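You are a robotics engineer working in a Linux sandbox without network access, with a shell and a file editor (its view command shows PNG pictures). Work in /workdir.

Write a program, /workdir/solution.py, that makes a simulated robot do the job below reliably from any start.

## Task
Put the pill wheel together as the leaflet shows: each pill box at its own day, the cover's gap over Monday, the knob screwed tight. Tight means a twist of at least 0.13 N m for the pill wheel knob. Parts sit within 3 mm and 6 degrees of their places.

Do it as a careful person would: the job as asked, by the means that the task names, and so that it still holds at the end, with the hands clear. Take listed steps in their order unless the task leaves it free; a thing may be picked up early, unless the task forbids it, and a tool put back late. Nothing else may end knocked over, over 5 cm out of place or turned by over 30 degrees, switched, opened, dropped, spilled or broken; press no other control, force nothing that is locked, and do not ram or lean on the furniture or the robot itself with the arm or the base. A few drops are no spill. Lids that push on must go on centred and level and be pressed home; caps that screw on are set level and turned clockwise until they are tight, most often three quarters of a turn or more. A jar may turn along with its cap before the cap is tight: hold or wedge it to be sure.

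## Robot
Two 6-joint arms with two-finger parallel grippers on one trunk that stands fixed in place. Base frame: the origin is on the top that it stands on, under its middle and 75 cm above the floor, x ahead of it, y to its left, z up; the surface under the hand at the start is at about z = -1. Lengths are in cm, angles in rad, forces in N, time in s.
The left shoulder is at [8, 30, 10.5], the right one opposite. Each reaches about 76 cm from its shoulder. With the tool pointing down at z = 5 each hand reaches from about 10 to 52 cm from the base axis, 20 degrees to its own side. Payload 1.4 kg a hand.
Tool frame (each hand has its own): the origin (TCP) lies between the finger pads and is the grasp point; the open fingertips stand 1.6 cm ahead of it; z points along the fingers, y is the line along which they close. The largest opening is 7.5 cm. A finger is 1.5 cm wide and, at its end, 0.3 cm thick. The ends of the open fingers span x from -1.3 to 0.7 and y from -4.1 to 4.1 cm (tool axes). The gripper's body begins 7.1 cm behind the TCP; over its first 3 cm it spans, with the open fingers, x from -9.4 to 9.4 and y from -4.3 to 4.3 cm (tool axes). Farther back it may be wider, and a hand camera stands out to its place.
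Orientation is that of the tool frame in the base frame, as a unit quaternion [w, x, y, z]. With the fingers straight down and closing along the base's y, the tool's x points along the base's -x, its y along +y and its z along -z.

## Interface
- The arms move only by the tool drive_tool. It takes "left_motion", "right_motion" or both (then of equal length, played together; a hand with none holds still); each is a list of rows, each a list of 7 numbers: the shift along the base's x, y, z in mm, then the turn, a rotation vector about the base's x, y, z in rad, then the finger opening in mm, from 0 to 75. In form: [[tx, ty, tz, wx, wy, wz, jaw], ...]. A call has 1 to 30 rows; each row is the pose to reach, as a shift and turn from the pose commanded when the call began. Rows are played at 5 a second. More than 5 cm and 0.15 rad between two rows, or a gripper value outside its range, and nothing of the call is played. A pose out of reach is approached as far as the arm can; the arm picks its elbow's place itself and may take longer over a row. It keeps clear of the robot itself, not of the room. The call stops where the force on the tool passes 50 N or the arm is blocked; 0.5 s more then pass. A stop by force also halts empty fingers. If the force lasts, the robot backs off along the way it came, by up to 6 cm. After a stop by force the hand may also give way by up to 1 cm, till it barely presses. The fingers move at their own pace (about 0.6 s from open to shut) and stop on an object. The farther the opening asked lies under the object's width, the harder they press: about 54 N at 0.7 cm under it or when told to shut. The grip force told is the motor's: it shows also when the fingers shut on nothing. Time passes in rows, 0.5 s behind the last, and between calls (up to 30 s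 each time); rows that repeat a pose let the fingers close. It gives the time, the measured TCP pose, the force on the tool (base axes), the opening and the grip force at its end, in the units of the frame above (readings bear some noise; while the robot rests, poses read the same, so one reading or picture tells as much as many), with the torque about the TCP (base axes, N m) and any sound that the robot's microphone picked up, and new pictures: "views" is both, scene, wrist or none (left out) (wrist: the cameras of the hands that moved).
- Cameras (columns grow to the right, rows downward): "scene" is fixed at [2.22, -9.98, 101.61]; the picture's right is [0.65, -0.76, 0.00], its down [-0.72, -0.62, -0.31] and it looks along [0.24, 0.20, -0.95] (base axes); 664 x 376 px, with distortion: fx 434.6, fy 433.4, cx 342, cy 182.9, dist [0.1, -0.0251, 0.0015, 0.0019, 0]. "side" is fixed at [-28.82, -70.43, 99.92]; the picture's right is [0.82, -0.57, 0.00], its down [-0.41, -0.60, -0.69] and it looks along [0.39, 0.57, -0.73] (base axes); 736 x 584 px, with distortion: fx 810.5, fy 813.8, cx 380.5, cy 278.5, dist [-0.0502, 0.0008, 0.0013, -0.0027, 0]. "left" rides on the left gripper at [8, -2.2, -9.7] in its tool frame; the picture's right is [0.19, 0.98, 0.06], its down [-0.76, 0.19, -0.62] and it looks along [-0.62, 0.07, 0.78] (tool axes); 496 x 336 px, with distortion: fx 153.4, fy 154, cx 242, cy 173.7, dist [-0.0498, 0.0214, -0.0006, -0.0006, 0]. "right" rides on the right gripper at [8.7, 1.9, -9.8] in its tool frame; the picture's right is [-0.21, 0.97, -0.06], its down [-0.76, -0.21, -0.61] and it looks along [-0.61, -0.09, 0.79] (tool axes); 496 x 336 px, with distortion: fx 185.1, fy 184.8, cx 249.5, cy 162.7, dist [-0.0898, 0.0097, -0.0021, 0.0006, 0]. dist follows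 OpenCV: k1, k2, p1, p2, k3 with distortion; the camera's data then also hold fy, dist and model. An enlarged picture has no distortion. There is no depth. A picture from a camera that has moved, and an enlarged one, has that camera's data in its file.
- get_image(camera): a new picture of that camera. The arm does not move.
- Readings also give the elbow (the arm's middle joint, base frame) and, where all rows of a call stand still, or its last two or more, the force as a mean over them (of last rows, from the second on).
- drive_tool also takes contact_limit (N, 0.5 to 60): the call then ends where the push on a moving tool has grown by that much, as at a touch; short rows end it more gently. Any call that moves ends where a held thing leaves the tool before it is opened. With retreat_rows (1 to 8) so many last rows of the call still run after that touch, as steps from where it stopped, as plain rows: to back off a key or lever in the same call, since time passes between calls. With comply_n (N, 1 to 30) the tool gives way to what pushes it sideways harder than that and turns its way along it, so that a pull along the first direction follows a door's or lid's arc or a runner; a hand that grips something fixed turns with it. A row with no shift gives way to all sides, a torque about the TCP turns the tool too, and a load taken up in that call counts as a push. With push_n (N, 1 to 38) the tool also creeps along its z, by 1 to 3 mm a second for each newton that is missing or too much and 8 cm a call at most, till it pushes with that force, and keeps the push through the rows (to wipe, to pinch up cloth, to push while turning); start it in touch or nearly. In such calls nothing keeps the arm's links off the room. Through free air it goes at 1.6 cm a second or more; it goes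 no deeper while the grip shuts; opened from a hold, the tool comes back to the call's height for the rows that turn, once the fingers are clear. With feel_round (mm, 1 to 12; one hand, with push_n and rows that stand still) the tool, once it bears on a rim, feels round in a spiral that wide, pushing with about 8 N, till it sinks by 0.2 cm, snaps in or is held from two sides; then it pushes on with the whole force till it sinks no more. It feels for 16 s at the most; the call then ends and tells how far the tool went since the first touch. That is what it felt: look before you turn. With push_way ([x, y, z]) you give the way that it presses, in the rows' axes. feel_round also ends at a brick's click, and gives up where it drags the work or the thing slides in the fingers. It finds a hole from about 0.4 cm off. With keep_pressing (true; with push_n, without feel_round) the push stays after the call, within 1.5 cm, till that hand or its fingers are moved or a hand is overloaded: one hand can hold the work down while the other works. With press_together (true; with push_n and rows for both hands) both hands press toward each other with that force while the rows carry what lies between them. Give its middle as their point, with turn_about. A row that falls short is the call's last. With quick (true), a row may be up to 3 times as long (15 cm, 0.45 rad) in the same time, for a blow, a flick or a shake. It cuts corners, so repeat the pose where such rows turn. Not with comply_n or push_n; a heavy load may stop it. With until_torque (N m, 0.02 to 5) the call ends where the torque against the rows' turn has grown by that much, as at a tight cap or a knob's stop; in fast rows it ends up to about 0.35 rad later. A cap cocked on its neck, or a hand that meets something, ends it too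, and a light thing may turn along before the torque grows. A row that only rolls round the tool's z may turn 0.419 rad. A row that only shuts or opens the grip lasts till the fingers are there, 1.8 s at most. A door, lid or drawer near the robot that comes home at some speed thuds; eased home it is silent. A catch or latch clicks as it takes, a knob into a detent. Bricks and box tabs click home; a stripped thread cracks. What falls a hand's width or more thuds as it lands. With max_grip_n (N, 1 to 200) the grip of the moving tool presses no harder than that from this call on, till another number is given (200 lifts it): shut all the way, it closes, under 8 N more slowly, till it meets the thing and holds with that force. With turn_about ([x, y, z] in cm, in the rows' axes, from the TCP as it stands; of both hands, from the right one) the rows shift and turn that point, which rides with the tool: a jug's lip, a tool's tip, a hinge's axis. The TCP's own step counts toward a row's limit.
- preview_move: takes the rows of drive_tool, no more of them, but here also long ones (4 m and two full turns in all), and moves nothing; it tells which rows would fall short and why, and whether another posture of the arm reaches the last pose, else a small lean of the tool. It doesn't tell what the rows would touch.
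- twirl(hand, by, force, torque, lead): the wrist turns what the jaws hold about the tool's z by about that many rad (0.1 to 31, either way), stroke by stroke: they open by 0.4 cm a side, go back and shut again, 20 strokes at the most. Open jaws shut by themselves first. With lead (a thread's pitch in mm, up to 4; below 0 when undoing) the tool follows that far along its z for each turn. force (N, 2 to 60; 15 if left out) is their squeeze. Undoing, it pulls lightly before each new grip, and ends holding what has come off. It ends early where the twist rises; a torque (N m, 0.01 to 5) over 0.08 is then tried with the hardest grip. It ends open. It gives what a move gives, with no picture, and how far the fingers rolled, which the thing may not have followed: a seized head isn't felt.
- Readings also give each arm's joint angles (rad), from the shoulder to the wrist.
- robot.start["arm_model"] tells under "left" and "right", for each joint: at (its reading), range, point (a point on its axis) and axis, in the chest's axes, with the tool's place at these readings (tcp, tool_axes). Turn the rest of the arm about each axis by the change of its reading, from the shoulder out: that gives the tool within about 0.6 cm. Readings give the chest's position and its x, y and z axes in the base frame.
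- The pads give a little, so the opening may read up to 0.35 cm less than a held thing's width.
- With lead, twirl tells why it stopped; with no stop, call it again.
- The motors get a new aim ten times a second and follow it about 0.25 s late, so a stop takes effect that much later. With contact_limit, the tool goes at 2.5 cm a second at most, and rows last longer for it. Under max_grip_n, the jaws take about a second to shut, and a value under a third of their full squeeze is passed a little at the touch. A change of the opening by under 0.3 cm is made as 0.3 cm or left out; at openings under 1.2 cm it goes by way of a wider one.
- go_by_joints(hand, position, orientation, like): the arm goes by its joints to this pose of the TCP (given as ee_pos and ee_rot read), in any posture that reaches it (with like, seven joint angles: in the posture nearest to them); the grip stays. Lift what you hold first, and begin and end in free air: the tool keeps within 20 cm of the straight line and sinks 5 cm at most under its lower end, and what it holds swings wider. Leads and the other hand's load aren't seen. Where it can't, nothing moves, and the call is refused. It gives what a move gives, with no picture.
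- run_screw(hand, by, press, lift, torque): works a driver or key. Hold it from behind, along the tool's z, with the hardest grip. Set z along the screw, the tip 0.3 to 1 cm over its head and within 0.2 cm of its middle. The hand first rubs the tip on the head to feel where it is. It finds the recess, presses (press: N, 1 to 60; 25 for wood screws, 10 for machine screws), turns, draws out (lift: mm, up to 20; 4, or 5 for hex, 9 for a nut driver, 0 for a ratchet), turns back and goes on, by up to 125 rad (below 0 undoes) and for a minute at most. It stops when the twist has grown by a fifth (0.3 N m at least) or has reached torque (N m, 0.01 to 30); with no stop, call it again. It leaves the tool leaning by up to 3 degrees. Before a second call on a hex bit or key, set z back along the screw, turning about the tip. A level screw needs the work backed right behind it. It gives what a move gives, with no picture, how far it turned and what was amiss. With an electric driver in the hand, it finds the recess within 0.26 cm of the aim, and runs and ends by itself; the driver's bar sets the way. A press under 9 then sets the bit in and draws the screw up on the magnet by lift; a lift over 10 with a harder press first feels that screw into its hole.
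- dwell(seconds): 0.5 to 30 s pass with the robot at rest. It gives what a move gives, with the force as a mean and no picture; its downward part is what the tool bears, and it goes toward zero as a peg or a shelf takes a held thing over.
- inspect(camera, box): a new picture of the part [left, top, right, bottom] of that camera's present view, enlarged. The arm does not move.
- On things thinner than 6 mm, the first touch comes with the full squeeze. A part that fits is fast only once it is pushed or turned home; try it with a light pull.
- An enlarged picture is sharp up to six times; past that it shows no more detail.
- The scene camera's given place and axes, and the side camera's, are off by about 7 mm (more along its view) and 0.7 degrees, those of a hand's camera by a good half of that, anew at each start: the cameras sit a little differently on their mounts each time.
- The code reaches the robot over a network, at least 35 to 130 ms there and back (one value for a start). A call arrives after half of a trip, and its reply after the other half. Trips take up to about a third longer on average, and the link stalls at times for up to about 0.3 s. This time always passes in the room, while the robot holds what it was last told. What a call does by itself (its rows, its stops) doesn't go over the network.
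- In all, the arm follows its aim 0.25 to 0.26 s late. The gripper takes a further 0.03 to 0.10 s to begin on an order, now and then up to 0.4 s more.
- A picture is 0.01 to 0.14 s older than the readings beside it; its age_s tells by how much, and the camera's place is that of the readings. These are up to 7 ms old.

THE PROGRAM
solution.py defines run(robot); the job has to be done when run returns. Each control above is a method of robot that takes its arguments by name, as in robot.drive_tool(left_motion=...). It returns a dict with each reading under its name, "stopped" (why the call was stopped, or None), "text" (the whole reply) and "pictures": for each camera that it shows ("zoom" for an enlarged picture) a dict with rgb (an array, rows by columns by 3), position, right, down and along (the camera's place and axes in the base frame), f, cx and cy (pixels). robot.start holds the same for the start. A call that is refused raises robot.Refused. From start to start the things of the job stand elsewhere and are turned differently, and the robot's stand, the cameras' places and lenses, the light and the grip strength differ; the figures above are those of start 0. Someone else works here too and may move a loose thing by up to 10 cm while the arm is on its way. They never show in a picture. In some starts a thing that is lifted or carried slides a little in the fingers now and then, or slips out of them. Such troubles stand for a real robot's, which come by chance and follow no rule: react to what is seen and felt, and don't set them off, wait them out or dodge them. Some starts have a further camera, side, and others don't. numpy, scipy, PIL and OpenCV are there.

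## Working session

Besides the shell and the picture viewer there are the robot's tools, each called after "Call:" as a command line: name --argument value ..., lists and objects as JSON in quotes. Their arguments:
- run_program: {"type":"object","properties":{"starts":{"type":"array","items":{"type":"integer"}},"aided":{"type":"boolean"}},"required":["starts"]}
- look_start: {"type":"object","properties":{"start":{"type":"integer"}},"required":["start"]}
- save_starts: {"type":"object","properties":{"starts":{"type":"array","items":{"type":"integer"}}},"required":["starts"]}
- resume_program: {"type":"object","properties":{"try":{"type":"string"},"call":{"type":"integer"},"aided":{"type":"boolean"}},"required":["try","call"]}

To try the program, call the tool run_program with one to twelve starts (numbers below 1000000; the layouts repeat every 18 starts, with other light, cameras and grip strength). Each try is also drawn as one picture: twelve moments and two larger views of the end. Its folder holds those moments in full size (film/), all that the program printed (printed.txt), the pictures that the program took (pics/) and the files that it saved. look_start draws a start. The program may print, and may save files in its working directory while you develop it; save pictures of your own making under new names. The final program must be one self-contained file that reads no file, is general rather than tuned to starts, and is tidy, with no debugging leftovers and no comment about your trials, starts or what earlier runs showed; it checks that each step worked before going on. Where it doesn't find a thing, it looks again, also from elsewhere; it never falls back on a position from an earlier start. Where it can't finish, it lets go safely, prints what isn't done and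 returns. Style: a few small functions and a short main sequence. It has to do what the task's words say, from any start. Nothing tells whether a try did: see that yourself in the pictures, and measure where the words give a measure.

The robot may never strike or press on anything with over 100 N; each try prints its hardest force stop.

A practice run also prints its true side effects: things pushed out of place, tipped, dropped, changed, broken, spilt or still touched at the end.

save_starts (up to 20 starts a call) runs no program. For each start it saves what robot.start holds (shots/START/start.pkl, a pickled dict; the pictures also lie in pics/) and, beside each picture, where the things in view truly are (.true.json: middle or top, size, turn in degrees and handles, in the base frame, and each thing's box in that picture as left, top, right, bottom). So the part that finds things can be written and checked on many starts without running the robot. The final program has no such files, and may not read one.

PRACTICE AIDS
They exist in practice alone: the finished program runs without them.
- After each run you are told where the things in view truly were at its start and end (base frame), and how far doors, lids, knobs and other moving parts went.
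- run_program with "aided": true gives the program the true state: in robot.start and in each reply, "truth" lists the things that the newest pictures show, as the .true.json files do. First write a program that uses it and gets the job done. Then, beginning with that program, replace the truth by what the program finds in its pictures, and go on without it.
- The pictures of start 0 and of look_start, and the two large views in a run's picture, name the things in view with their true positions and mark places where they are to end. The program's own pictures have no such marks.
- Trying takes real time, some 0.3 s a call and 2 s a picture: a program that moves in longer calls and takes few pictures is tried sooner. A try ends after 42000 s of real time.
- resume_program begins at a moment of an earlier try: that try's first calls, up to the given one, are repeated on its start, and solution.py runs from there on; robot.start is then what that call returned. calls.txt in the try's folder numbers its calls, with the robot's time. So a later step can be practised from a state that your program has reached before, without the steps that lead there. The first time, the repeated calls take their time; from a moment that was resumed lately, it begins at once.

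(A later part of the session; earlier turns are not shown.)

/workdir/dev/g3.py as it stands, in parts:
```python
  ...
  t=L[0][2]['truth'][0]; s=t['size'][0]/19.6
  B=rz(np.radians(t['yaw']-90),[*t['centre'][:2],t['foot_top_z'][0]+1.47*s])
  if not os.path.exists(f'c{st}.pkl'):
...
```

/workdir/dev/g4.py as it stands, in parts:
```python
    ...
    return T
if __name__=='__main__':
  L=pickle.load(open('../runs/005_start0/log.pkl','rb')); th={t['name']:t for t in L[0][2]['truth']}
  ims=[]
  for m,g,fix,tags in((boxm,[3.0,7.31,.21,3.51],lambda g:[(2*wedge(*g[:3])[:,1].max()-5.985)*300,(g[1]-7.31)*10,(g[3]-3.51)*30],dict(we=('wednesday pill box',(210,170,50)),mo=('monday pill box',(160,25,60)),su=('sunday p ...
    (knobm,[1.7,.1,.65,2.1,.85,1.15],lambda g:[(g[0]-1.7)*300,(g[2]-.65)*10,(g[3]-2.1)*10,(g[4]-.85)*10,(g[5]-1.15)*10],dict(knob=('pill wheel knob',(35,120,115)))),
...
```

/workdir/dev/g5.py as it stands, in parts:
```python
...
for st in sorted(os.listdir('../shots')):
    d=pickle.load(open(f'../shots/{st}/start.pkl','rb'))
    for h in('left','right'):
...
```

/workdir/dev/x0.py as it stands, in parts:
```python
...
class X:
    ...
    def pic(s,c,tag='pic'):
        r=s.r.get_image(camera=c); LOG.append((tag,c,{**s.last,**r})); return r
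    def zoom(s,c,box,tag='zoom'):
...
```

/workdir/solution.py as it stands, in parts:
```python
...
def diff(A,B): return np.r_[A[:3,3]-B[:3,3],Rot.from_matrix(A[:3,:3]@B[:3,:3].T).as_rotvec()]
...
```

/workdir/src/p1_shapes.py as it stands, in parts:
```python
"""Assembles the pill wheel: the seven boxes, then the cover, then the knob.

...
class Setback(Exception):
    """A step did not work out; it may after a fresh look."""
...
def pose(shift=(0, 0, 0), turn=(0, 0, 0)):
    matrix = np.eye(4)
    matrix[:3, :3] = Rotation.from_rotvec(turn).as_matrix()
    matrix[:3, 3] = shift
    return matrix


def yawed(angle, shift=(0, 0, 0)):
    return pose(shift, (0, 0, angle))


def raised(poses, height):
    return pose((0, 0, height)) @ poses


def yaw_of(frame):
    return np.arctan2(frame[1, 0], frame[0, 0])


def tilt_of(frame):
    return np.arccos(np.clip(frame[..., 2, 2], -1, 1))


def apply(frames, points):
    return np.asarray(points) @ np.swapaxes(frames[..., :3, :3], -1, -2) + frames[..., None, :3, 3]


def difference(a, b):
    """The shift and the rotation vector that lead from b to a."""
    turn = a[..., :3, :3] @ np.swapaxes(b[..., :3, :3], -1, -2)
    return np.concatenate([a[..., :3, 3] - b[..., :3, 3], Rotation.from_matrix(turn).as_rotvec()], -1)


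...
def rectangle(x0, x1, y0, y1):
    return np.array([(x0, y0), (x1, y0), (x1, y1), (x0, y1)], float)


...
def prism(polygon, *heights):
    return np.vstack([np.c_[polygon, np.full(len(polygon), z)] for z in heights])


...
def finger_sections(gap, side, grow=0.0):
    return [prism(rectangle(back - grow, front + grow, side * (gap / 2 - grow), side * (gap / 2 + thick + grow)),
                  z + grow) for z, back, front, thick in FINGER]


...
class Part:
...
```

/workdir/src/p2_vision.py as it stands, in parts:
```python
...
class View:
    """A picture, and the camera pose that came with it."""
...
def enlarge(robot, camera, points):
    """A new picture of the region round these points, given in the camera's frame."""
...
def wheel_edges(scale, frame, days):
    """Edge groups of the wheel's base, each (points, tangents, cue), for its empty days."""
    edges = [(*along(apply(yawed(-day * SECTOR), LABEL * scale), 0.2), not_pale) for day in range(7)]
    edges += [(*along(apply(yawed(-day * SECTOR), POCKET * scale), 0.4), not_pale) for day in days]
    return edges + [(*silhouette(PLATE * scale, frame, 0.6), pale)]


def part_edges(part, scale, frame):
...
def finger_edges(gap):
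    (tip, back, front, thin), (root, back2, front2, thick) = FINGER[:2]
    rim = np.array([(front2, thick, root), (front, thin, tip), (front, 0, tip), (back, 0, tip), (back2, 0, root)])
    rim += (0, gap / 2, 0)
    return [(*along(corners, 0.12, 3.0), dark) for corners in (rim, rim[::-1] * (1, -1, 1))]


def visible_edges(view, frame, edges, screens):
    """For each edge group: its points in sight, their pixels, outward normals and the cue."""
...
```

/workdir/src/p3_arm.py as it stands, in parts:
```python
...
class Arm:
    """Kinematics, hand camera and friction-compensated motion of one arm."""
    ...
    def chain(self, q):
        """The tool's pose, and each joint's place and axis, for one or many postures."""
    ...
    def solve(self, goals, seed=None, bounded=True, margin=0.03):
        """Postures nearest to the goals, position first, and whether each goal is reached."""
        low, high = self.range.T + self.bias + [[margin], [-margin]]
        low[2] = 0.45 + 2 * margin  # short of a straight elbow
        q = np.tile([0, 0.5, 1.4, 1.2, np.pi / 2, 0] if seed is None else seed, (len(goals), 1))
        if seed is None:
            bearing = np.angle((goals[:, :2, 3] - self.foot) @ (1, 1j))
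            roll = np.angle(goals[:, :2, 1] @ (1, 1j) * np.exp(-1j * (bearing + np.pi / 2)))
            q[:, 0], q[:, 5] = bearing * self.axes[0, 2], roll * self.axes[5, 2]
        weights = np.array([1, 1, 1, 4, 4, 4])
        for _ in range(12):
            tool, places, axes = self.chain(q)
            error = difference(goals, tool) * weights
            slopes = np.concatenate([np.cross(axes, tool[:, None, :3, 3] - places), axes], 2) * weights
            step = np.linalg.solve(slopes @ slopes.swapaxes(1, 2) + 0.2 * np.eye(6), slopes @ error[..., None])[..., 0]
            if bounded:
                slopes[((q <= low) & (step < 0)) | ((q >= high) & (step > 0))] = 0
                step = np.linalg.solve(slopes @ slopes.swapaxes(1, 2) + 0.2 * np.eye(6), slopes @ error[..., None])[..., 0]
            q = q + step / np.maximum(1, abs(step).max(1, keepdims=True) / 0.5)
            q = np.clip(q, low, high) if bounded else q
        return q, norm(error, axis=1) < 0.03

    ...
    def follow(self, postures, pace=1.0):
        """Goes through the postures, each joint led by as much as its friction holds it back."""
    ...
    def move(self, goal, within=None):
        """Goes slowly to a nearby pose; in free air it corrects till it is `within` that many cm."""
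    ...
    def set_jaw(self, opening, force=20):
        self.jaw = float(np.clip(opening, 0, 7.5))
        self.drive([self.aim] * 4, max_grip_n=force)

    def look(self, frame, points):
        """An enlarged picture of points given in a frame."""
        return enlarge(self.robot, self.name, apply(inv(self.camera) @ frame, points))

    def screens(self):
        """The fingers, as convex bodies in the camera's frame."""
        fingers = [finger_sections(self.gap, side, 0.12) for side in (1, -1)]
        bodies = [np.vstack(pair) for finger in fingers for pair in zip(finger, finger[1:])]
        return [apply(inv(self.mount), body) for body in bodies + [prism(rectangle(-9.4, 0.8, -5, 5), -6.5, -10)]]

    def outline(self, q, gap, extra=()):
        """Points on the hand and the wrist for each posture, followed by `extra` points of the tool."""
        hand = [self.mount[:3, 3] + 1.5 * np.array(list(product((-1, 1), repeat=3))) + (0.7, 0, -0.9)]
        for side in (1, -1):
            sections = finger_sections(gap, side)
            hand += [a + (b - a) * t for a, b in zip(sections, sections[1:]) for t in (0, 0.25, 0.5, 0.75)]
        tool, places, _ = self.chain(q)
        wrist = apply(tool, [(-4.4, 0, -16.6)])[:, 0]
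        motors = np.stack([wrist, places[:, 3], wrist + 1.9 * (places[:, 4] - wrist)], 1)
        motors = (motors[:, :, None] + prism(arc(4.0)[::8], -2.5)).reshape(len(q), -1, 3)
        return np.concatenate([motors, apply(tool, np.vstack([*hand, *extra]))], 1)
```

```bash
cd /workdir/src; python3 - <<'E'
s=open('p3_arm.py').read()
i=s.index('    def outline(')
s=s[:i]+'''    def outline(self, q, gap):
        """Points on the wrist, the camera and the fingers, for each posture and opening."""
        tool, places, _ = self.chain(q)
        wrist = apply(tool, [(-4.4, 0, -16.6)])[:, 0]
        motors = np.stack([wrist, places[:, 3], wrist + 1.9 * (places[:, 4] - wrist)], 1)
        points = [(motors[:, :, None] + prism(arc(4.0)[::8], -2.5)).reshape(len(q), 18, 3),
                  apply(tool @ self.mount, list(product((-1.5, 1.5), (-1.5, 1.5), (-2.6, 0.2))))]
        for side in (1, -1):
            sections = finger_sections(0, side)
            finger = np.vstack([a + (b - a) * t for a, b in zip(sections, sections[1:]) for t in (0, 0.25, 0.5, 0.75)])
            points.append(apply(tool, finger) + side * np.reshape(gap, (-1, 1, 1)) / 2 * tool[:, None, :3, 1])
        return np.concatenate(points, 1)

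'''
open('p3_arm.py','w').write(s)
E
cat > p4_bench.py <<'E'

# ---------------------------------------------------------------- the workplace

CELL, CORNER, GRID = 0.2, np.array([-40.0, -100.0]), (1000, 750)  # maps of the table; rows go along y


def cells(points):
    return (np.asarray(points)[..., :2] - CORNER) / CELL


class Bench:
    """The arms, and what is known of the things on the table."""

    def __init__(self, robot):
        self.robot = robot
        self.arms = [Arm(robot, "left"), Arm(robot, "right")]
        self.boxes = [Part(f"{day} box", "box", colour) for day, colour in DAYS.items()]
        self.cover, self.knob = Part("cover", "cover", TEAL), Part("knob", "knob", TEAL)
        self.parts = [*self.boxes, self.cover, self.knob]
        self.scene = View(robot.start["pictures"]["scene"]).pose
        self.table, self.scale = -0.5, 0.97
        self.wheel = self.leaflet = None

    def flat(self, frame):
        return yawed(yaw_of(frame), (*frame[:2, 3], self.table))

    def seat(self, part):
        """Where a part belongs, in the wheel's frame."""
        if part.kind == "box":
            return yawed(-self.boxes.index(part) * SECTOR) @ pose(self.scale * np.array([BOX_RADIUS, 0, FLOOR]))
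        return pose((0, 0, self.scale * (SHOULDER + (HUB_HEIGHT if part is self.knob else 0))))

    def body(self, part):
        return SHAPES[part.kind] * self.scale

    def wheel_bodies(self):
        seated = [apply(self.seat(part), 1.03 * self.body(part)) for part in self.parts if part.seated]
        return [body * self.scale for body in WHEEL_BODIES] + seated

    def loose(self, but=None):
        held = [arm.load for arm in self.arms]
        return [part for part in self.parts if part.pose is not None and not part.seated and part not in (but, *held)]


class Relief:
    """A height map of everything that a hand must keep clear of."""

    def __init__(self, bench, but=None):
        bodies = [prism(arc(6.5), 70)] + [prism(arc(6.0) + arm.foot, 15) for arm in bench.arms]
        bodies += [prism(rectangle(-4.2, 4.2, -10.5, 10.5) + arm.foot, 2.5) for arm in bench.arms]
        bodies += [apply(part.pose, bench.body(part)) for part in bench.loose(but)]
        if bench.cover in bench.loose(but):
            bodies.append(apply(bench.cover.pose, COVER_DISC * bench.scale))
        if bench.wheel is not None:
            bodies += [apply(bench.wheel, body) for body in (PLATE * bench.scale, *bench.wheel_bodies())]
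        if bench.leaflet is not None:
            foot, width = bench.leaflet
            bodies += [apply(foot, prism(rectangle(0.5 * z - 1.5, 22, -width / 2 - 1, width / 2 + 1), z))
                       for z in range(2, 31, 2)]
        heights = np.full(GRID, bench.table, np.float32)
        for body in sorted(bodies, key=lambda body: body[:, 2].max()):
            cv2.fillConvexPoly(heights, cv2.convexHull(np.rint(cells(body)).astype(np.int32)), body[:, 2].max())
        self.layers = [(cv2.dilate(heights, cv2.getStructuringElement(cv2.MORPH_ELLIPSE, (size, size))) + above, price)
                       for size, above, price in ((1, 0.0, 20.0), (7, 0.3, 3.0), (19, 1.0, 1.0))]

    def crowding(self, points):
        """A price for each set of points that grows as they come near to things or into them."""
        column, row = np.moveaxis(np.clip(np.rint(cells(points)).astype(int), 0, np.array(GRID[::-1]) - 1), -1, 0)
        return sum(price * (heights[row, column] - points[..., 2]).max(-1).clip(0, 1.5) for heights, price in self.layers)


def travel(bench, arm, target, low=None):
    """Goes to a posture by the shortest way that clears everything, rising and drawing in as needed."""
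    relief, ends = Relief(bench), np.array([arm.q, target])
    tools = arm.chain(ends)[0]
    outward = tools[:, :2, 3] - arm.foot
    ways = []
    for height, reach in product((0, 7, 9, 11, 13, 15, 19, 24), (90, 36, 28, 20)):
        goals = tools.copy()
        goals[:, 2, 3] = np.maximum(goals[:, 2, 3], bench.table + height)
        lifted = arm.solve(goals, ends)[0]
        goals[:, :2, 3] = arm.foot + outward * np.minimum(1, reach / norm(outward, axis=1, keepdims=True))
        drawn = arm.solve(goals, lifted)[0]
        way = np.array([ends[0], lifted[0], *drawn, lifted[1], ends[1]])
        postures = np.linspace(way[:-1], way[1:], 40, axis=1).reshape(-1, 6)
        points = arm.outline(postures, max(arm.gap, arm.jaw))
        if arm.load:
            load = COVER_DISC if arm.load is bench.cover else SHAPES[arm.load.kind]
            load = np.vstack([load * (share, share, 1) for share in (1, 0.7, 0.35)]) * bench.scale
            points = np.concatenate([points, apply(arm.chain(postures)[0] @ arm.hold, load)], 1)
        steps = norm(np.diff(points, axis=0), axis=2).max(1)
        ways.append((steps @ (1 + 4 * relief.crowding(points[1:])), way))
    way = min(ways, key=lambda entry: entry[0])[1]
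    arm.follow([b for a, b in zip(way[:-2], way[1:-1]) if min(abs(b - a).max(), abs(b - target).max()) > 0.02] + [target])


def park(bench, arm, bearing=1.9):
    """Folds the arm and swings it out to its own side."""
    target = np.array([bearing * np.sign(arm.foot[1]) * arm.axes[0, 2], -0.15, 1.85, 1.35, np.pi / 2, 0])
    if abs(target - arm.q).max() > 0.15:
        travel(bench, arm, target)


def approach(bench, arm, goal):
    for other in bench.arms:
        if other is not arm:
            park(bench, other)
    travel(bench, arm, arm.solve(goal[None])[0][0])


# ---------------------------------------------------------------- measuring with the hand cameras

def measure(arm, guess, extent, edges, bodies, reach, spread, turns=(0,)):
    """Fits a thing near `guess` in a new picture; `bodies` are those that may hide it, in its frame."""
    view = arm.look(guess, np.vstack([extent + corner for corner in (reach + 0.3) * np.vstack([np.eye(3), -np.eye(3)])]))
    fingers = arm.screens()
    frame, share = fit(view, inv(arm.camera) @ guess,
                       lambda frame: (edges(frame), fingers + [apply(frame, body) for body in bodies]),
                       reach, spread, turns)
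    return arm.camera @ frame, share


def see_wheel(bench, arm, reach=1.0):
    days = [day for day, box in enumerate(bench.boxes) if not box.seated]
    bodies = bench.wheel_bodies()
    if arm.load:
        bodies.append(apply(inv(bench.wheel) @ arm.tool @ arm.hold, 1.05 * bench.body(arm.load)))
    found, share = measure(arm, bench.wheel, PLATE * bench.scale, lambda frame: wheel_edges(bench.scale, frame, days),
                           bodies, reach, (1, 1, 1, 0.03, 0.03, 0.1), (0, -0.08, 0.08))
    if share < 0.5:
        raise Setback("the wheel is not where it was")
    bench.wheel = found


def see_part(bench, arm, part, guess, reach=1.2, lean=0.01):
    bodies = [apply(other.pose, bench.body(other)) for other in bench.loose(part)]
    bodies += [apply(bench.wheel, body) for body in bench.wheel_bodies()]
    turns = np.arange(-2, 3) * np.pi / 20 if part is bench.knob else (0, -0.12, 0.12)
    found, share = measure(arm, guess, COVER_DISC * bench.scale if part is bench.cover else bench.body(part),
                           lambda frame: part_edges(part, bench.scale, frame),
                           [apply(inv(guess), body) for body in bodies], reach, (0.5, 0.5, 0.3, lean, lean, 0.2), turns)
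    if share < 0.55:
        raise Setback(f"the {part.name} is not where it should be")
    part.pose = found


def see_load(bench, arm):
    """Measures how the part sits in the fingers."""
    see_part(bench, arm, arm.load, arm.tool @ arm.hold, 0.8, 0.03)
    arm.hold = inv(arm.tool) @ arm.load.pose


def find_mount(arm):
    """Corrects the hand camera's place on the tool by the open fingers' tips; tells whether they were seen."""
    edges = finger_edges(arm.gap)
    view = arm.look(arm.tool, prism(rectangle(-2, 2, -5.5, 5.5), -1, 2.5))
    frame, share = fit(view, inv(arm.mount), lambda _: (edges, []), 1.0, (0.4, 0.4, 0.4, 1e-4, 1e-4, 0.003))
    if share > 0.7:
        arm.mount = inv(frame)
    return share > 0.7


def gaze(bench, arm, swing, height):
    """A tool pose from which the hand camera sees the whole wheel past the fingers."""
    offset = bench.wheel[:2, 3] - arm.foot
    back = max(11.0, norm(offset) - 32)
    sight = yawed(np.arctan2(*offset[::-1]) + 0.4 * swing, bench.wheel[:3, 3]) @ pose(
        (-back, 0, height), (0, np.pi - np.arctan2(back, height), 0))
    return sight @ yawed(-swing) @ pose(turn=(0, 0.25, 0)) @ pose(-arm.mount[:3, 3])


def calibrate(bench):
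    """Finds the arms' joint errors, the cameras' errors, the table's height and the kit's scale from views of the wheel."""
    wheel, sightings = bench.wheel, []
    for index, arm in enumerate(bench.arms):
        mounted = False
        for swing, height in ((0.8, 24), (0, 28), (-0.8, 24), (0.2, 22)):
            approach(bench, arm, gaze(bench, arm, swing, height))
            mounted = mounted or find_mount(arm)
            try:
                see_wheel(bench, arm, 4.5)
                sightings.append((index, arm.reading, inv(arm.camera) @ bench.wheel))
            except Setback:
                continue
        bench.wheel = wheel
    tips = pose((0, 0, 1))

    def unpack(x):
        mounts = [tips @ pose(m[:3], m[3:]) @ inv(tips) @ arm.mount for m, arm in zip(x[12:24].reshape(2, 6), bench.arms)]
        return x[:12].reshape(2, 6), mounts, bench.scene @ pose(x[24:27], x[27:30]), wheel @ yawed(x[33], x[30:33]), 1 + x[34]

    def misses(x):
        biases, mounts, scene, base, growth = unpack(x)
        views = [(bench.arms[i].chain(q + biases[i])[0] @ mounts[i], seen, [0.07] * 3 + [0.004] * 3)
                 for i, q, seen in sightings]
        views.append((scene, inv(bench.scene) @ wheel, (0.05, 0.05, 0.3, 1, 1, 0.004)))
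        spread = [0.03] * 12 + ([0.06] * 3 + [0.005] * 3) * 2 + [0.45, 0.45, 0.8] + [0.007] * 3 + [3, 3, 0.5, 0.1, 0.05]
        return np.concatenate([x / spread] + [
            (difference(inv(camera) @ base, seen) - np.r_[(growth - 1) * seen[:3, 3], 0, 0, 0]) / noise
            for camera, seen, noise in views])

    biases, mounts, scene, bench.wheel, growth = unpack(least_squares(misses, np.zeros(35), loss="soft_l1", f_scale=2).x)
    bench.scene, bench.table, bench.scale = scene, bench.wheel[2, 3], bench.scale * growth
    for arm, bias, mount in zip(bench.arms, biases, mounts):
        arm.bias, arm.mount = bias, mount

E
sed -i 's/        q = np.tile(\[0, 0.5, 1.4, 1.2, np.pi \/ 2, 0\] if seed is None else seed, (len(goals), 1))/        q = np.zeros((len(goals), 6)) + ([0, 0.5, 1.4, 1.2, np.pi \/ 2, 0] if seed is None else seed)/' p3_arm.py
cat > p6_plan.py <<'E'

# ---------------------------------------------------------------- choosing a hand, a grasp and a way

@dataclass
class Grasp:
    pose: np.ndarray  # of the tool, in the part's frame
    width: float
    price: float
    final: bool  # whether the part can be seated with it


def grasps(bench, part):
    """Grasps from above, upright or leaning about the line along which the fingers close."""
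    if part.kind == "box":  # from the inner side to the arc, or from a flank to the corner opposite
        slant = np.pi / 2 + SECTOR / 2
        lines = [((0, 0), 0, 4.32, True)]
        lines += [((0.25, -0.55 * side), side * slant, 5.4, False) for side in (1, -1)]
        tips, off_centre = BOX_HEIGHT * bench.scale - 1.6, 0.35
    else:
        width, tips = (4.14, 0.55) if part is bench.cover else (3.2, 0.55)
        lines = [((0, 0), np.pi / 8 + step * np.pi / 4, width, True) for step in range(4)]
        lines += [((0, 0), step * np.pi / 4, width, True) for step in range(4) if part is bench.cover]
        off_centre = 0.0
    found = []
    for (middle, line, width, final), flip, lean in product(lines, (1, -1), np.radians([0, *range(-50, 51, 10)])):
        tool = yawed(line + flip * np.pi / 2, (*np.multiply(middle, bench.scale), 0)) @ pose(turn=(0, np.pi + lean, 0))
        tool = tool @ pose((off_centre if final else 0, 0, -0.8))
        tool = raised(tool, tips - apply(tool, finger_sections(0, 1)[0])[:, 2].min())
        found.append(Grasp(tool, width * bench.scale, 6 * lean ** 2 + abs(lean) + 2 * (not final), final))
    return found


def prices(arm, relief, places, choices, play):
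    """For each place of the part and each grasp: the price of having the hand there."""
    goals = (places[:, None] @ np.array([grasp.pose for grasp in choices])).reshape(-1, 4, 4)
    gaps = np.tile([grasp.width + play for grasp in choices], len(places))
    postures, reached = arm.solve(goals, margin=0.07)
    price = np.full(len(goals), np.inf)
    price[reached] = relief.crowding(arm.outline(postures[reached], gaps[reached])) + 0.1 * postures[reached, 5] ** 2
    return price.reshape(len(places), -1)


def seating_poses(bench, part):
    """For each way of seating the part, the poses that it goes through."""
    seat = bench.wheel @ bench.seat(part)
    if part is bench.knob:
        return np.array([[raised(seat, height) @ yawed(start - turn) for height, turn in ((2.2, 0), (0, 0), (1, 0.8), (1, 1.6))]
                         for start in np.arange(24) * np.pi / 12])
    return np.array([[raised(seat, height) for height in (0.4, 3.8 if part is bench.cover else 3.0)]])


def resting_places(bench, part, relief):
    """Free places on the table where the part can be set down to be taken again."""
    radius = 9.5 if part is bench.cover else 6.0
    spots = np.array([(x, y, bench.table + 1.2) for x in range(16, 45, 4) for y in range(-48, 49, 4)])
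    disc = prism(np.vstack([arc(r) for r in np.arange(0, radius + 0.1, 1)]), 0)
    spots = spots[relief.crowding(spots[:, None] + disc) == 0]
    wishes = [(26, 0), *(arm.foot + (24, 0) for arm in bench.arms), part.pose[:2, 3]]
    chosen = {norm(spots[:, :2] - wish, axis=1).argmin() for wish in wishes if len(spots)}
    return [yawed(turn * np.pi / 6, (*spots[index, :2], bench.table)) for index in chosen for turn in range(12)]


def plan(bench, part):
    """The next move of a part: the arm, the grasp, where it goes, and whether that is its seat."""
    relief, choices, seatings = Relief(bench, but=part), grasps(bench, part), seating_poses(bench, part)
    places = np.array([part.pose, *resting_places(bench, part, relief)])
    own = np.tile([grasp.price for grasp in choices], 2) + 4
    there = np.hstack([prices(arm, relief, places, choices, 1.4) for arm in bench.arms])
    seated = np.hstack([prices(arm, relief, seatings.reshape(-1, 4, 4), choices, 0.5) for arm in bench.arms])
    seated = seated.reshape(*seatings.shape[:2], -1).max(1) + np.tile([0 if g.final else np.inf for g in choices], 2)
    carry = 0.02 * norm(places[:, None, :2, 3] - places[:, :2, 3], axis=2)
    finishing = there + 2 * own - 4 + seated.min(0)
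    moving = there[:, None] + there + own + carry[..., None]
    remaining = finishing.min(1)
    for _ in range(3):
        remaining = np.minimum(remaining, (moving.min(2) + remaining).min(1))
    if not np.isfinite(remaining[0]):
        raise Setback(f"no hand can bring the {part.name} to its seat")
    final = finishing[0].min() <= remaining[0]
    if final:
        best = finishing[0].argmin()
        goal = seatings[seated[:, best].argmin(), 0]
    else:
        place, best = np.unravel_index((moving[0] + remaining[:, None]).argmin(), there.shape)
        goal = places[place]
    return bench.arms[best // len(choices)], choices[best % len(choices)], goal, final

E
cat > ../build.sh <<'E'
#!/bin/bash
cd /workdir; cat src/p[0-9]*.py > dev/sol.py; cp dev/sol.py solution.py
for h in "$@"; do cat dev/$h >> solution.py; done
python3 -m py_compile solution.py
E
chmod +x ../build.sh; ../build.sh; cd ../dev; cat > t_plan.py <<'E'
from sol import *
import pickle,json,glob,time,sys
class R: pass
def truth(st):
    th={}
    for f in glob.glob(f'/workdir/shots/{st}/pics/*.true.json'):
        for t in json.load(open(f))['things']: th[t['name']]=t
    return th
def setup(b,th):
    t=th['pill wheel base'];b.table=t['foot_top_z'][0];b.scale=t['size'][0]/19.6
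    P=lambda t,d=0:yawed(np.radians(t['yaw']+d),(*t['centre'][:2],b.table))
    b.wheel=P(t,-90)
    for p in b.parts: p.pose=P(th[p.name.lower().replace('box','pill box') if p.kind=='box' else 'pill wheel '+p.name])
    b.cover.pose=b.cover.pose@pose((.38*b.scale,0,0))
    t=th['pill wheel leaflet'];b.leaflet=(P(t,90)@pose((-t['size'][1]/2,0,0)),t['size'][0])
if __name__=='__main__':
  for st in map(int,sys.argv[1:]) if sys.argv[1:] else range(18):
    if st==3: continue
    r=R();r.start=pickle.load(open(f'../shots/{st}/start.pkl','rb'));b=Bench(r);setup(b,truth(st));o=f'{st}: ';t0=time.time()
    for p in b.parts:
        o+=' '+p.name[:2]+':'
        for i in range(4):
            try: arm,g,goal,fin=plan(b,p)
            except Setback: o+='FAIL';break
            rel=Relief(b,p)
            c=prices(arm,rel,p.pose[None],[g],1.4)[0,0];c2=prices(arm,rel,goal[None],[g],.5)[0,0]
            o+=f"{arm.name[0]}{np.degrees(np.pi-tilt_of(g.pose)):.0f}{'' if g.final else 'c'}"+(f'[{c:.0f},{c2:.0f}]' if c>3 or c2>8 else '')+('' if fin else '>')
            p.pose=goal
            if fin:break
        p.seated=True
    print(o,f'{time.time()-t0:.0f}s')
E
python3 t_plan.py
```

```text
0:  Mo:r0>r0 Tu:l10 We:l10 Th:l20>r10 Fr:l10 Sa:r10 Su:r20 co:r0 kn:l0 4s
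1:  Mo:l0 Tu:l0 We:r0>l0 Th:l10>l0 Fr:l10 Sa:r0>l10 Su:l0>l0 co:l0 kn:l0 6s
2:  Mo:l0>r0 Tu:r20 We:r20 Th:r20 Fr:r10 Sa:l0>r10 Su:r0 co:r0 kn:r0 5s
4:  Mo:r0 Tu:r0>l10 We:r0 Th:l0c>r10 Fr:r0>r10 Sa:r10 Su:r20 co:r0 kn:r20 5s
5:  Mo:l0>r0 Tu:r10 We:r10 Th:r20 Fr:l20>r0 Sa:r20 Su:r0 co:r0 kn:r0 5s
6:  Mo:l0 Tu:l20 We:r0>l10 Th:l10>l0 Fr:l0 Sa:l0 Su:l20 co:l0 kn:l20 5s
7:  Mo:l10 Tu:l10 We:r0>r10 Th:l10 Fr:r10 Sa:l10 Su:r20 co:r0 kn:l0 5s
8:  Mo:l0c>l0 Tu:l0>r0 We:r0>r10 Th:r0>r10 Fr:r10>r10 Sa:l10 Su:l0 co:r0 kn:r0 6s
9:  Mo:r0 Tu:l20 We:r0 Th:r0 Fr:r10 Sa:r10 Su:r0 co:r0 kn:r0 4s
10:  Mo:l10 Tu:r0 We:l0>l0 Th:r10[6,2] Fr:r0>r10 Sa:l10 Su:l10 co:r0 kn:l0 5s
11:  Mo:r0 Tu:r10 We:r30c>r10 Th:l0c>r0 Fr:r10 Sa:r10 Su:r0>r0 co:r0 kn:r0 5s
12:  Mo:r10 Tu:l10 We:l40 Th:l10 Fr:r10>r10 Sa:l10 Su:r10 co:r0 kn:r0 5s
13:  Mo:l0 Tu:r0>l10 We:l10 Th:r10 Fr:l20 Sa:l0>r10 Su:l10 co:r0 kn:r0 5s
14:  Mo:r0 Tu:l20 We:l10 Th:l0 Fr:r0 Sa:l0>r10 Su:r20 co:r0 kn:l30 5s
15:  Mo:r20>r0 Tu:r40c>r0 We:r20 Th:r0 Fr:r10 Sa:r10 Su:r20 co:r0 kn:r0 5s
16:  Mo:l30 Tu:r20 We:l0 Th:r0 Fr:l20 Sa:r10 Su:r20 co:r0 kn:r0 5s
17:  Mo:r0>r0 Tu:r0 We:l30 Th:r10 Fr:r0>r10 Sa:r10 Su:l0>r10 co:r0 kn:r0 6s
```

```bash
cd /workdir/src; cat > p7_task.py <<'E'

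# ---------------------------------------------------------------- handling the parts

def pick(bench, arm, part, grasp):
    planned = part.pose
    arm.jaw = min(7.5, grasp.width + 1.4)
    approach(bench, arm, raised(part.pose @ grasp.pose, 4.0))
    see_part(bench, arm, part, part.pose, 1.6)
    arm.move(raised(part.pose @ grasp.pose, 2.2), within=0.3)
    see_part(bench, arm, part, part.pose, 0.8)
    arm.move(part.pose @ grasp.pose, within=0.15)
    arm.set_jaw(0)
    if abs(arm.gap + 0.1 - grasp.width) > 0.5:
        raise Setback(f"the fingers missed the {part.name}")
    arm.load, arm.hold = part, inv(arm.tool) @ part.pose
    arm.move(raised(arm.tool, 1.5))
    see_load(bench, arm)


def release(arm, play=0.6, lift=3.0):
    arm.set_jaw(arm.gap + play)
    arm.load = None
    arm.move(raised(arm.tool, lift))


def set_down(bench, arm, part, place):
    approach(bench, arm, raised(place, 1.5) @ inv(arm.hold))
    see_load(bench, arm)
    arm.move(raised(place, -0.1) @ inv(arm.hold))
    release(arm, 1.2)
    see_part(bench, arm, part, place)


def line_up(bench, arm, place, within=0.08):
    """Brings the held part to a place in the wheel's frame, by looking and correcting."""
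    for _ in range(4):
        see_load(bench, arm)
        see_wheel(bench, arm)
        error = difference(bench.wheel @ place, arm.load.pose)
        if norm(error * (1, 1, 0.3, 2, 2, 3)) < within:
            return
        arm.move(bench.wheel @ place @ inv(arm.hold), within=0.7 * within)


def seat_box(bench, arm, box, goal):
    seat = bench.seat(box)
    approach(bench, arm, bench.wheel @ raised(seat, 4.5) @ inv(arm.hold))
    see_load(bench, arm)
    see_wheel(bench, arm, 2.0)
    arm.move(bench.wheel @ raised(seat, 3.9) @ inv(arm.hold), within=0.15)
    arm.move(bench.wheel @ raised(seat, 1.2) @ inv(arm.hold), within=0.08)
    line_up(bench, arm, raised(seat, 1.2))
    arm.move(bench.wheel @ raised(seat, 0.2) @ inv(arm.hold))
    see_load(bench, arm)
    see_wheel(bench, arm)
    release(arm)
    see_wheel(bench, arm)
    see_part(bench, arm, box, bench.wheel @ seat, lean=0.1)
    box.seated = True


def seat_cover(bench, arm, cover, goal):
    seat = bench.seat(cover)
    over = raised(seat, (POST - SHOULDER) * bench.scale + 0.3)
    approach(bench, arm, bench.wheel @ raised(over, 1.0) @ inv(arm.hold))
    line_up(bench, arm, over)
    for height in (2.5, 1.2, 0):
        arm.move(bench.wheel @ raised(seat, height) @ inv(arm.hold))
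        see_load(bench, arm)
        see_wheel(bench, arm)
    release(arm, 1.2, 4)
    see_wheel(bench, arm)
    see_part(bench, arm, cover, bench.wheel @ seat, lean=0.1)
    cover.seated = True


def seat_knob(bench, arm, knob, goal):
    seat = bench.seat(knob) @ yawed(yaw_of(inv(bench.wheel) @ goal))
    over = raised(seat, (POST - SHOULDER - HUB_HEIGHT) * bench.scale + 0.3)
    approach(bench, arm, bench.wheel @ raised(over, 1.0) @ inv(arm.hold))
    line_up(bench, arm, over)
    for height in (1.2, 0.6, 0):
        arm.move(bench.wheel @ raised(seat, height) @ inv(arm.hold))
        see_load(bench, arm)
        see_wheel(bench, arm)
    knob.seated = True


def install(bench, part):
    while not part.seated:
        arm, grasp, goal, final = plan(bench, part)
        pick(bench, arm, part, grasp)
        {"box": seat_box, "cover": seat_cover, "knob": seat_knob}[part.kind](bench, arm, part, goal) if final else set_down(bench, arm, part, goal)


def run(robot):
    bench = Bench(robot)
    survey(bench)
    calibrate(bench)
    survey(bench)
    for part in bench.parts:
        install(bench, part)
E
cat > ../dev/dbg.py <<'E'

# ======== dev hooks
import time as _t, pickle as _pk, os as _os, traceback as _tb
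_F=open('log.txt','w'); _S=dict(n=0,calls=0,t=0,truth={},t0=_t.time(),bench=None)
_os.makedirs('fit',exist_ok=True)
def LOG(*a): print(f"[{_S['calls']} {_S['t']:.0f}s]",*a,file=_F,flush=True)
def V(x,n=1): return '('+' '.join(f'{v:.{n}f}' for v in np.ravel(x))+')'
def D6(a,b): return V(difference(a,b)*(10,10,10,57.3,57.3,57.3))
class _Rob:
    def __init__(s,r): s._r=r; s.start=r.start; s.Refused=r.Refused; s._see(r.start)
    def _see(s,o):
        _S['t']=o.get('t',_S['t'])
        for t in o.get('truth',[]): _S['truth'][t['name']]=t
    def __getattr__(s,n):
        def f(**k):
            o=getattr(s._r,n)(**k); _S['calls']+=1; s._see(o)
            snd=[l for l in o['text'].split('\n') if not l.startswith(('t:','left','right','chest')) and n not in('inspect','get_image') and l.strip()]
            if o.get('stopped') or snd: LOG('!!',n,o.get('stopped'),snd)
            return o
        return f
_fit=fit
def fit(view,guess,model,*a,**k):
    fr,sh=_fit(view,guess,model,*a,**k); _S['share']=sh
    im=cv2.resize(view.rgb[...,::-1].clip(0,255).astype(np.uint8),None,fx=1.5,fy=1.5)
    for T,c in((guess,(255,0,255)),(fr,(0,255,0))):
        for _,px,_,_ in visible_edges(view,T,*model(T)):
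            for u in px[::2 if T is guess else 1]: cv2.circle(im,tuple(int(round(x)) for x in (u+.5)*1.5-.5),1,c,-1)
    cv2.putText(im,f"{_S['calls']} {sh:.2f}",(5,25),0,.8,(0,0,255),2); cv2.imwrite(f"fit/{_S['calls']:03d}.jpg",im,[1,80])
    return fr,sh
def _wrap(name,after=None,before=None):
    g=globals()[name]
    def f(*a,**k):
        b=before(*a,**k) if before else None
        try: o=g(*a,**k)
        except Setback as e:
            if not getattr(e,'seen',0): LOG('SETBACK',name,e,f"share {_S.get('share',0):.2f}"); e.seen=1
            raise
        if after: after(o,b,*a,**k)
        return o
    globals()[name]=f
def _sp(o,b,bench,arm,part,guess,*a,**k):
    S=bench.wheel@bench.seat(part)
    LOG('  see',part.name[:3],f"{_S['share']:.2f}",'d',D6(part.pose,guess),*(['seat',D6(inv(S)@part.pose,np.eye(4))] if norm(S[:2,3]-part.pose[:2,3])<3 else ['z',V(part.pose[2,3]-bench.table,2)]))
_wrap('see_part',_sp)
_wrap('see_wheel',lambda o,b,bench,arm,*a,**k:LOG('  wheel',f"{_S['share']:.2f}",'d',D6(bench.wheel,b),*(['load',D6(inv(bench.wheel@bench.seat(arm.load))@arm.tool@arm.hold,np.eye(4))] if arm.load else [])),lambda bench,*a,**k:bench.wheel)
_wrap('find_mount',lambda o,b,arm:LOG('mount',arm.name,f"{_S['share']:.2f}",D6(arm.mount,b)),lambda arm:arm.mount)
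_wrap('calibrate',lambda o,b,bench:LOG('calib',[V(a.bias*1000,0) for a in bench.arms],'table',V(bench.table,2),'dia',V(bench.scale*19.6,2),'wheel',V(bench.wheel[:2,3]),V((np.degrees(yaw_of(bench.wheel))+270)%360-180)))
def _state(bench):
    _pk.dump(dict(bench={k:v for k,v in vars(bench).items() if k in('scene','table','scale','wheel','leaflet','bare')},parts=[dict(vars(p)) for p in bench.parts],arms=[{k:v for k,v in vars(a).items() if k not in('robot','load','reply')} for a in bench.arms],loads=[a.load and a.load.name for a in bench.arms],calls=_S['calls'],
        pics={c:{**p,'rgb':p['rgb'].shape} for c,p in bench.robot.start['pictures'].items()},start={k:v for k,v in bench.robot.start.items() if k not in('pictures','truth')}),open(f"fit/state{_S['calls']:03d}.pkl",'wb'))
_wrap('plan',lambda o,b,bench,part,*a,**k:LOG('PLAN',part.name,o[0].name,'from',V(part.pose[:3,3]),'lean',V(180-np.degrees(tilt_of(o[1].pose)),0),'w',V(o[1].width),'to',V(o[2][:3,3]),o[3]),lambda bench,*a,**k:_state(bench))
_wrap('pick',lambda o,b,bench,arm,part,g:LOG('  picked gap',arm.gap,'grip',arm.reply[arm.name+'_grasp_force'],'hold',D6(arm.hold,inv(g.pose))))
_run=run
def run(robot):
    try: _run(_Rob(robot))
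    except BaseException: LOG(_tb.format_exc()); print(_tb.format_exc()[-300:])
    LOG('END real',round(_t.time()-_S['t0']))
E
cat > ../dev/truthsurvey.py <<'E'
def survey(b):
    th=_S['truth']
    first=b.wheel is None
    t=th['pill wheel base']
    P=lambda t,d=0:yawed(np.radians(t['yaw']+d),(*t['centre'][:2],b.table))
    if first: b.table=t['foot_top_z'][0];b.scale=t['size'][0]/19.6;b.wheel=P(t,-90)
    for p in b.parts: p.pose=P(th[p.name.lower().replace('box','pill box') if p.kind=='box' else 'pill wheel '+p.name])
    b.cover.pose=b.cover.pose@pose((.38*b.scale,0,0))
    t=th['pill wheel leaflet'];b.leaflet=(P(t,90)@pose((-t['size'][1]/2,0,0)),t['size'][0])
    if first:
        for a in b.arms: park(b,a)
        for box in([0,0,664,376],[0,0,346,196],[318,0,664,196],[0,180,346,376],[318,180,664,376]): b.robot.inspect(camera='scene',box=box)
        enlarge(b.robot,'scene',apply(inv(b.scene)@b.wheel,PLATE*1.3))
E
../build.sh dbg.py truthsurvey.py
```

```text
(no output)
```

Call:
run_program --starts '[9]' --aided true

```text
start 9: the program ran to its end; ended at 482 s after 396 calls; force stops 0; side effects: none; picture: runs/008_start9/film.png
truly, at the start (base frame, cm): pill wheel base middle [37.5, -11.9, 3.3], turned -83.0 degrees; monday pill box middle [34.3, 0.1, 1.1], turned 172.0 degrees; tuesday pill box middle [33.9, 15.5, 1.1], turned -74.0 degrees; wednesday pill box middle [38.0, -27.6, 1.1], turned 142.0 degrees; thursday pill box middle [26.4, -31.3, 1.1], turned 89.0 degrees; friday pill box middle [39.9, -44.6, 1.1], turned -75.0 degrees; saturday pill box middle [41.9, 5.4, 1.1], turned -10.0 degrees; sunday pill box middle [19.9, -1.7, 1.1], turned 88.0 degrees; pill wheel cover middle [21.4, -47.3, 0.3], turned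 54.0 degrees; pill wheel knob middle [27.8, 15.1, 0.5], turned 131.0 degrees; coaster middle [62.5, 27.3, -0.3], turned -71.0 degrees; pill wheel leaflet middle [60.3, -8.6, 12.7], turned -97.0 degrees; medicine box middle [61.7, -55.9, 0.7], turned -102.0 degrees
truly, at the end (base frame, cm): pill wheel base middle [37.5, -11.9, 3.3], turned -83.0 degrees; monday pill box middle [32.8, -12.5, 2.7], turned -173.0 degrees; tuesday pill box middle [34.1, -8.6, 2.7], turned 135.0 degrees; wednesday pill box middle [37.9, -7.2, 2.7], turned 84.0 degrees; thursday pill box middle [41.3, -9.5, 3.3], turned 33.0 degrees; friday pill box middle [42.0, -13.5, 3.2], turned -20.0 degrees; saturday pill box middle [39.0, -16.3, 2.7], turned -71.0 degrees; sunday pill box middle [35.0, -15.9, 2.7], turned -122.0 degrees; pill wheel cover middle [37.8, -12.5, 7.7], turned -176.0 degrees; pill wheel knob middle [27.8, 15.1, 0.5], turned 131.0 degrees; pill wheel leaflet middle [60.3, -8.6, 12.7], turned -97.0 degrees
~~~~~~~^^^^^^^^^^^^^^^^^^^^^^^^^^^^^^^^^^^^^^^^^^^^^^^^^
  File "solution.py", line 881, in f
    try: o=g(*a,**k)
           ~^^^^^^^^
  File "solution.py", line 595, in see_part
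    raise Setback(f"the {part.name} is not where it should be")
<run_path>.Setback: the cover is not where it should be
```

```bash
cd /workdir && ls && wc -l src/*.py dev/*.py && cat build.sh
```

```text
__pycache__
build.sh
dev
lst.py
mont.py
pics
runs
shots
solution.py
src
start0
v
   118 src/p1_shapes.py
   182 src/p2_vision.py
   152 src/p3_arm.py
   206 src/p4_bench.py
    87 src/p6_plan.py
   102 src/p7_task.py
    12 dev/a1.py
    57 dev/dbg.py
    29 dev/g1.py
    26 dev/g2.py
    44 dev/g3.py
    89 dev/g4.py
    37 dev/g5.py
    31 dev/kin.py
   847 dev/sol.py
    31 dev/t_plan.py
    13 dev/truthsurvey.py
    92 dev/vis0.py
    36 dev/x0.py
  2191 total
#!/bin/bash
cd /workdir; cat src/p[0-9]*.py > dev/sol.py; cp dev/sol.py solution.py
for h in "$@"; do cat dev/$h >> solution.py; done
python3 -m py_compile solution.py
```

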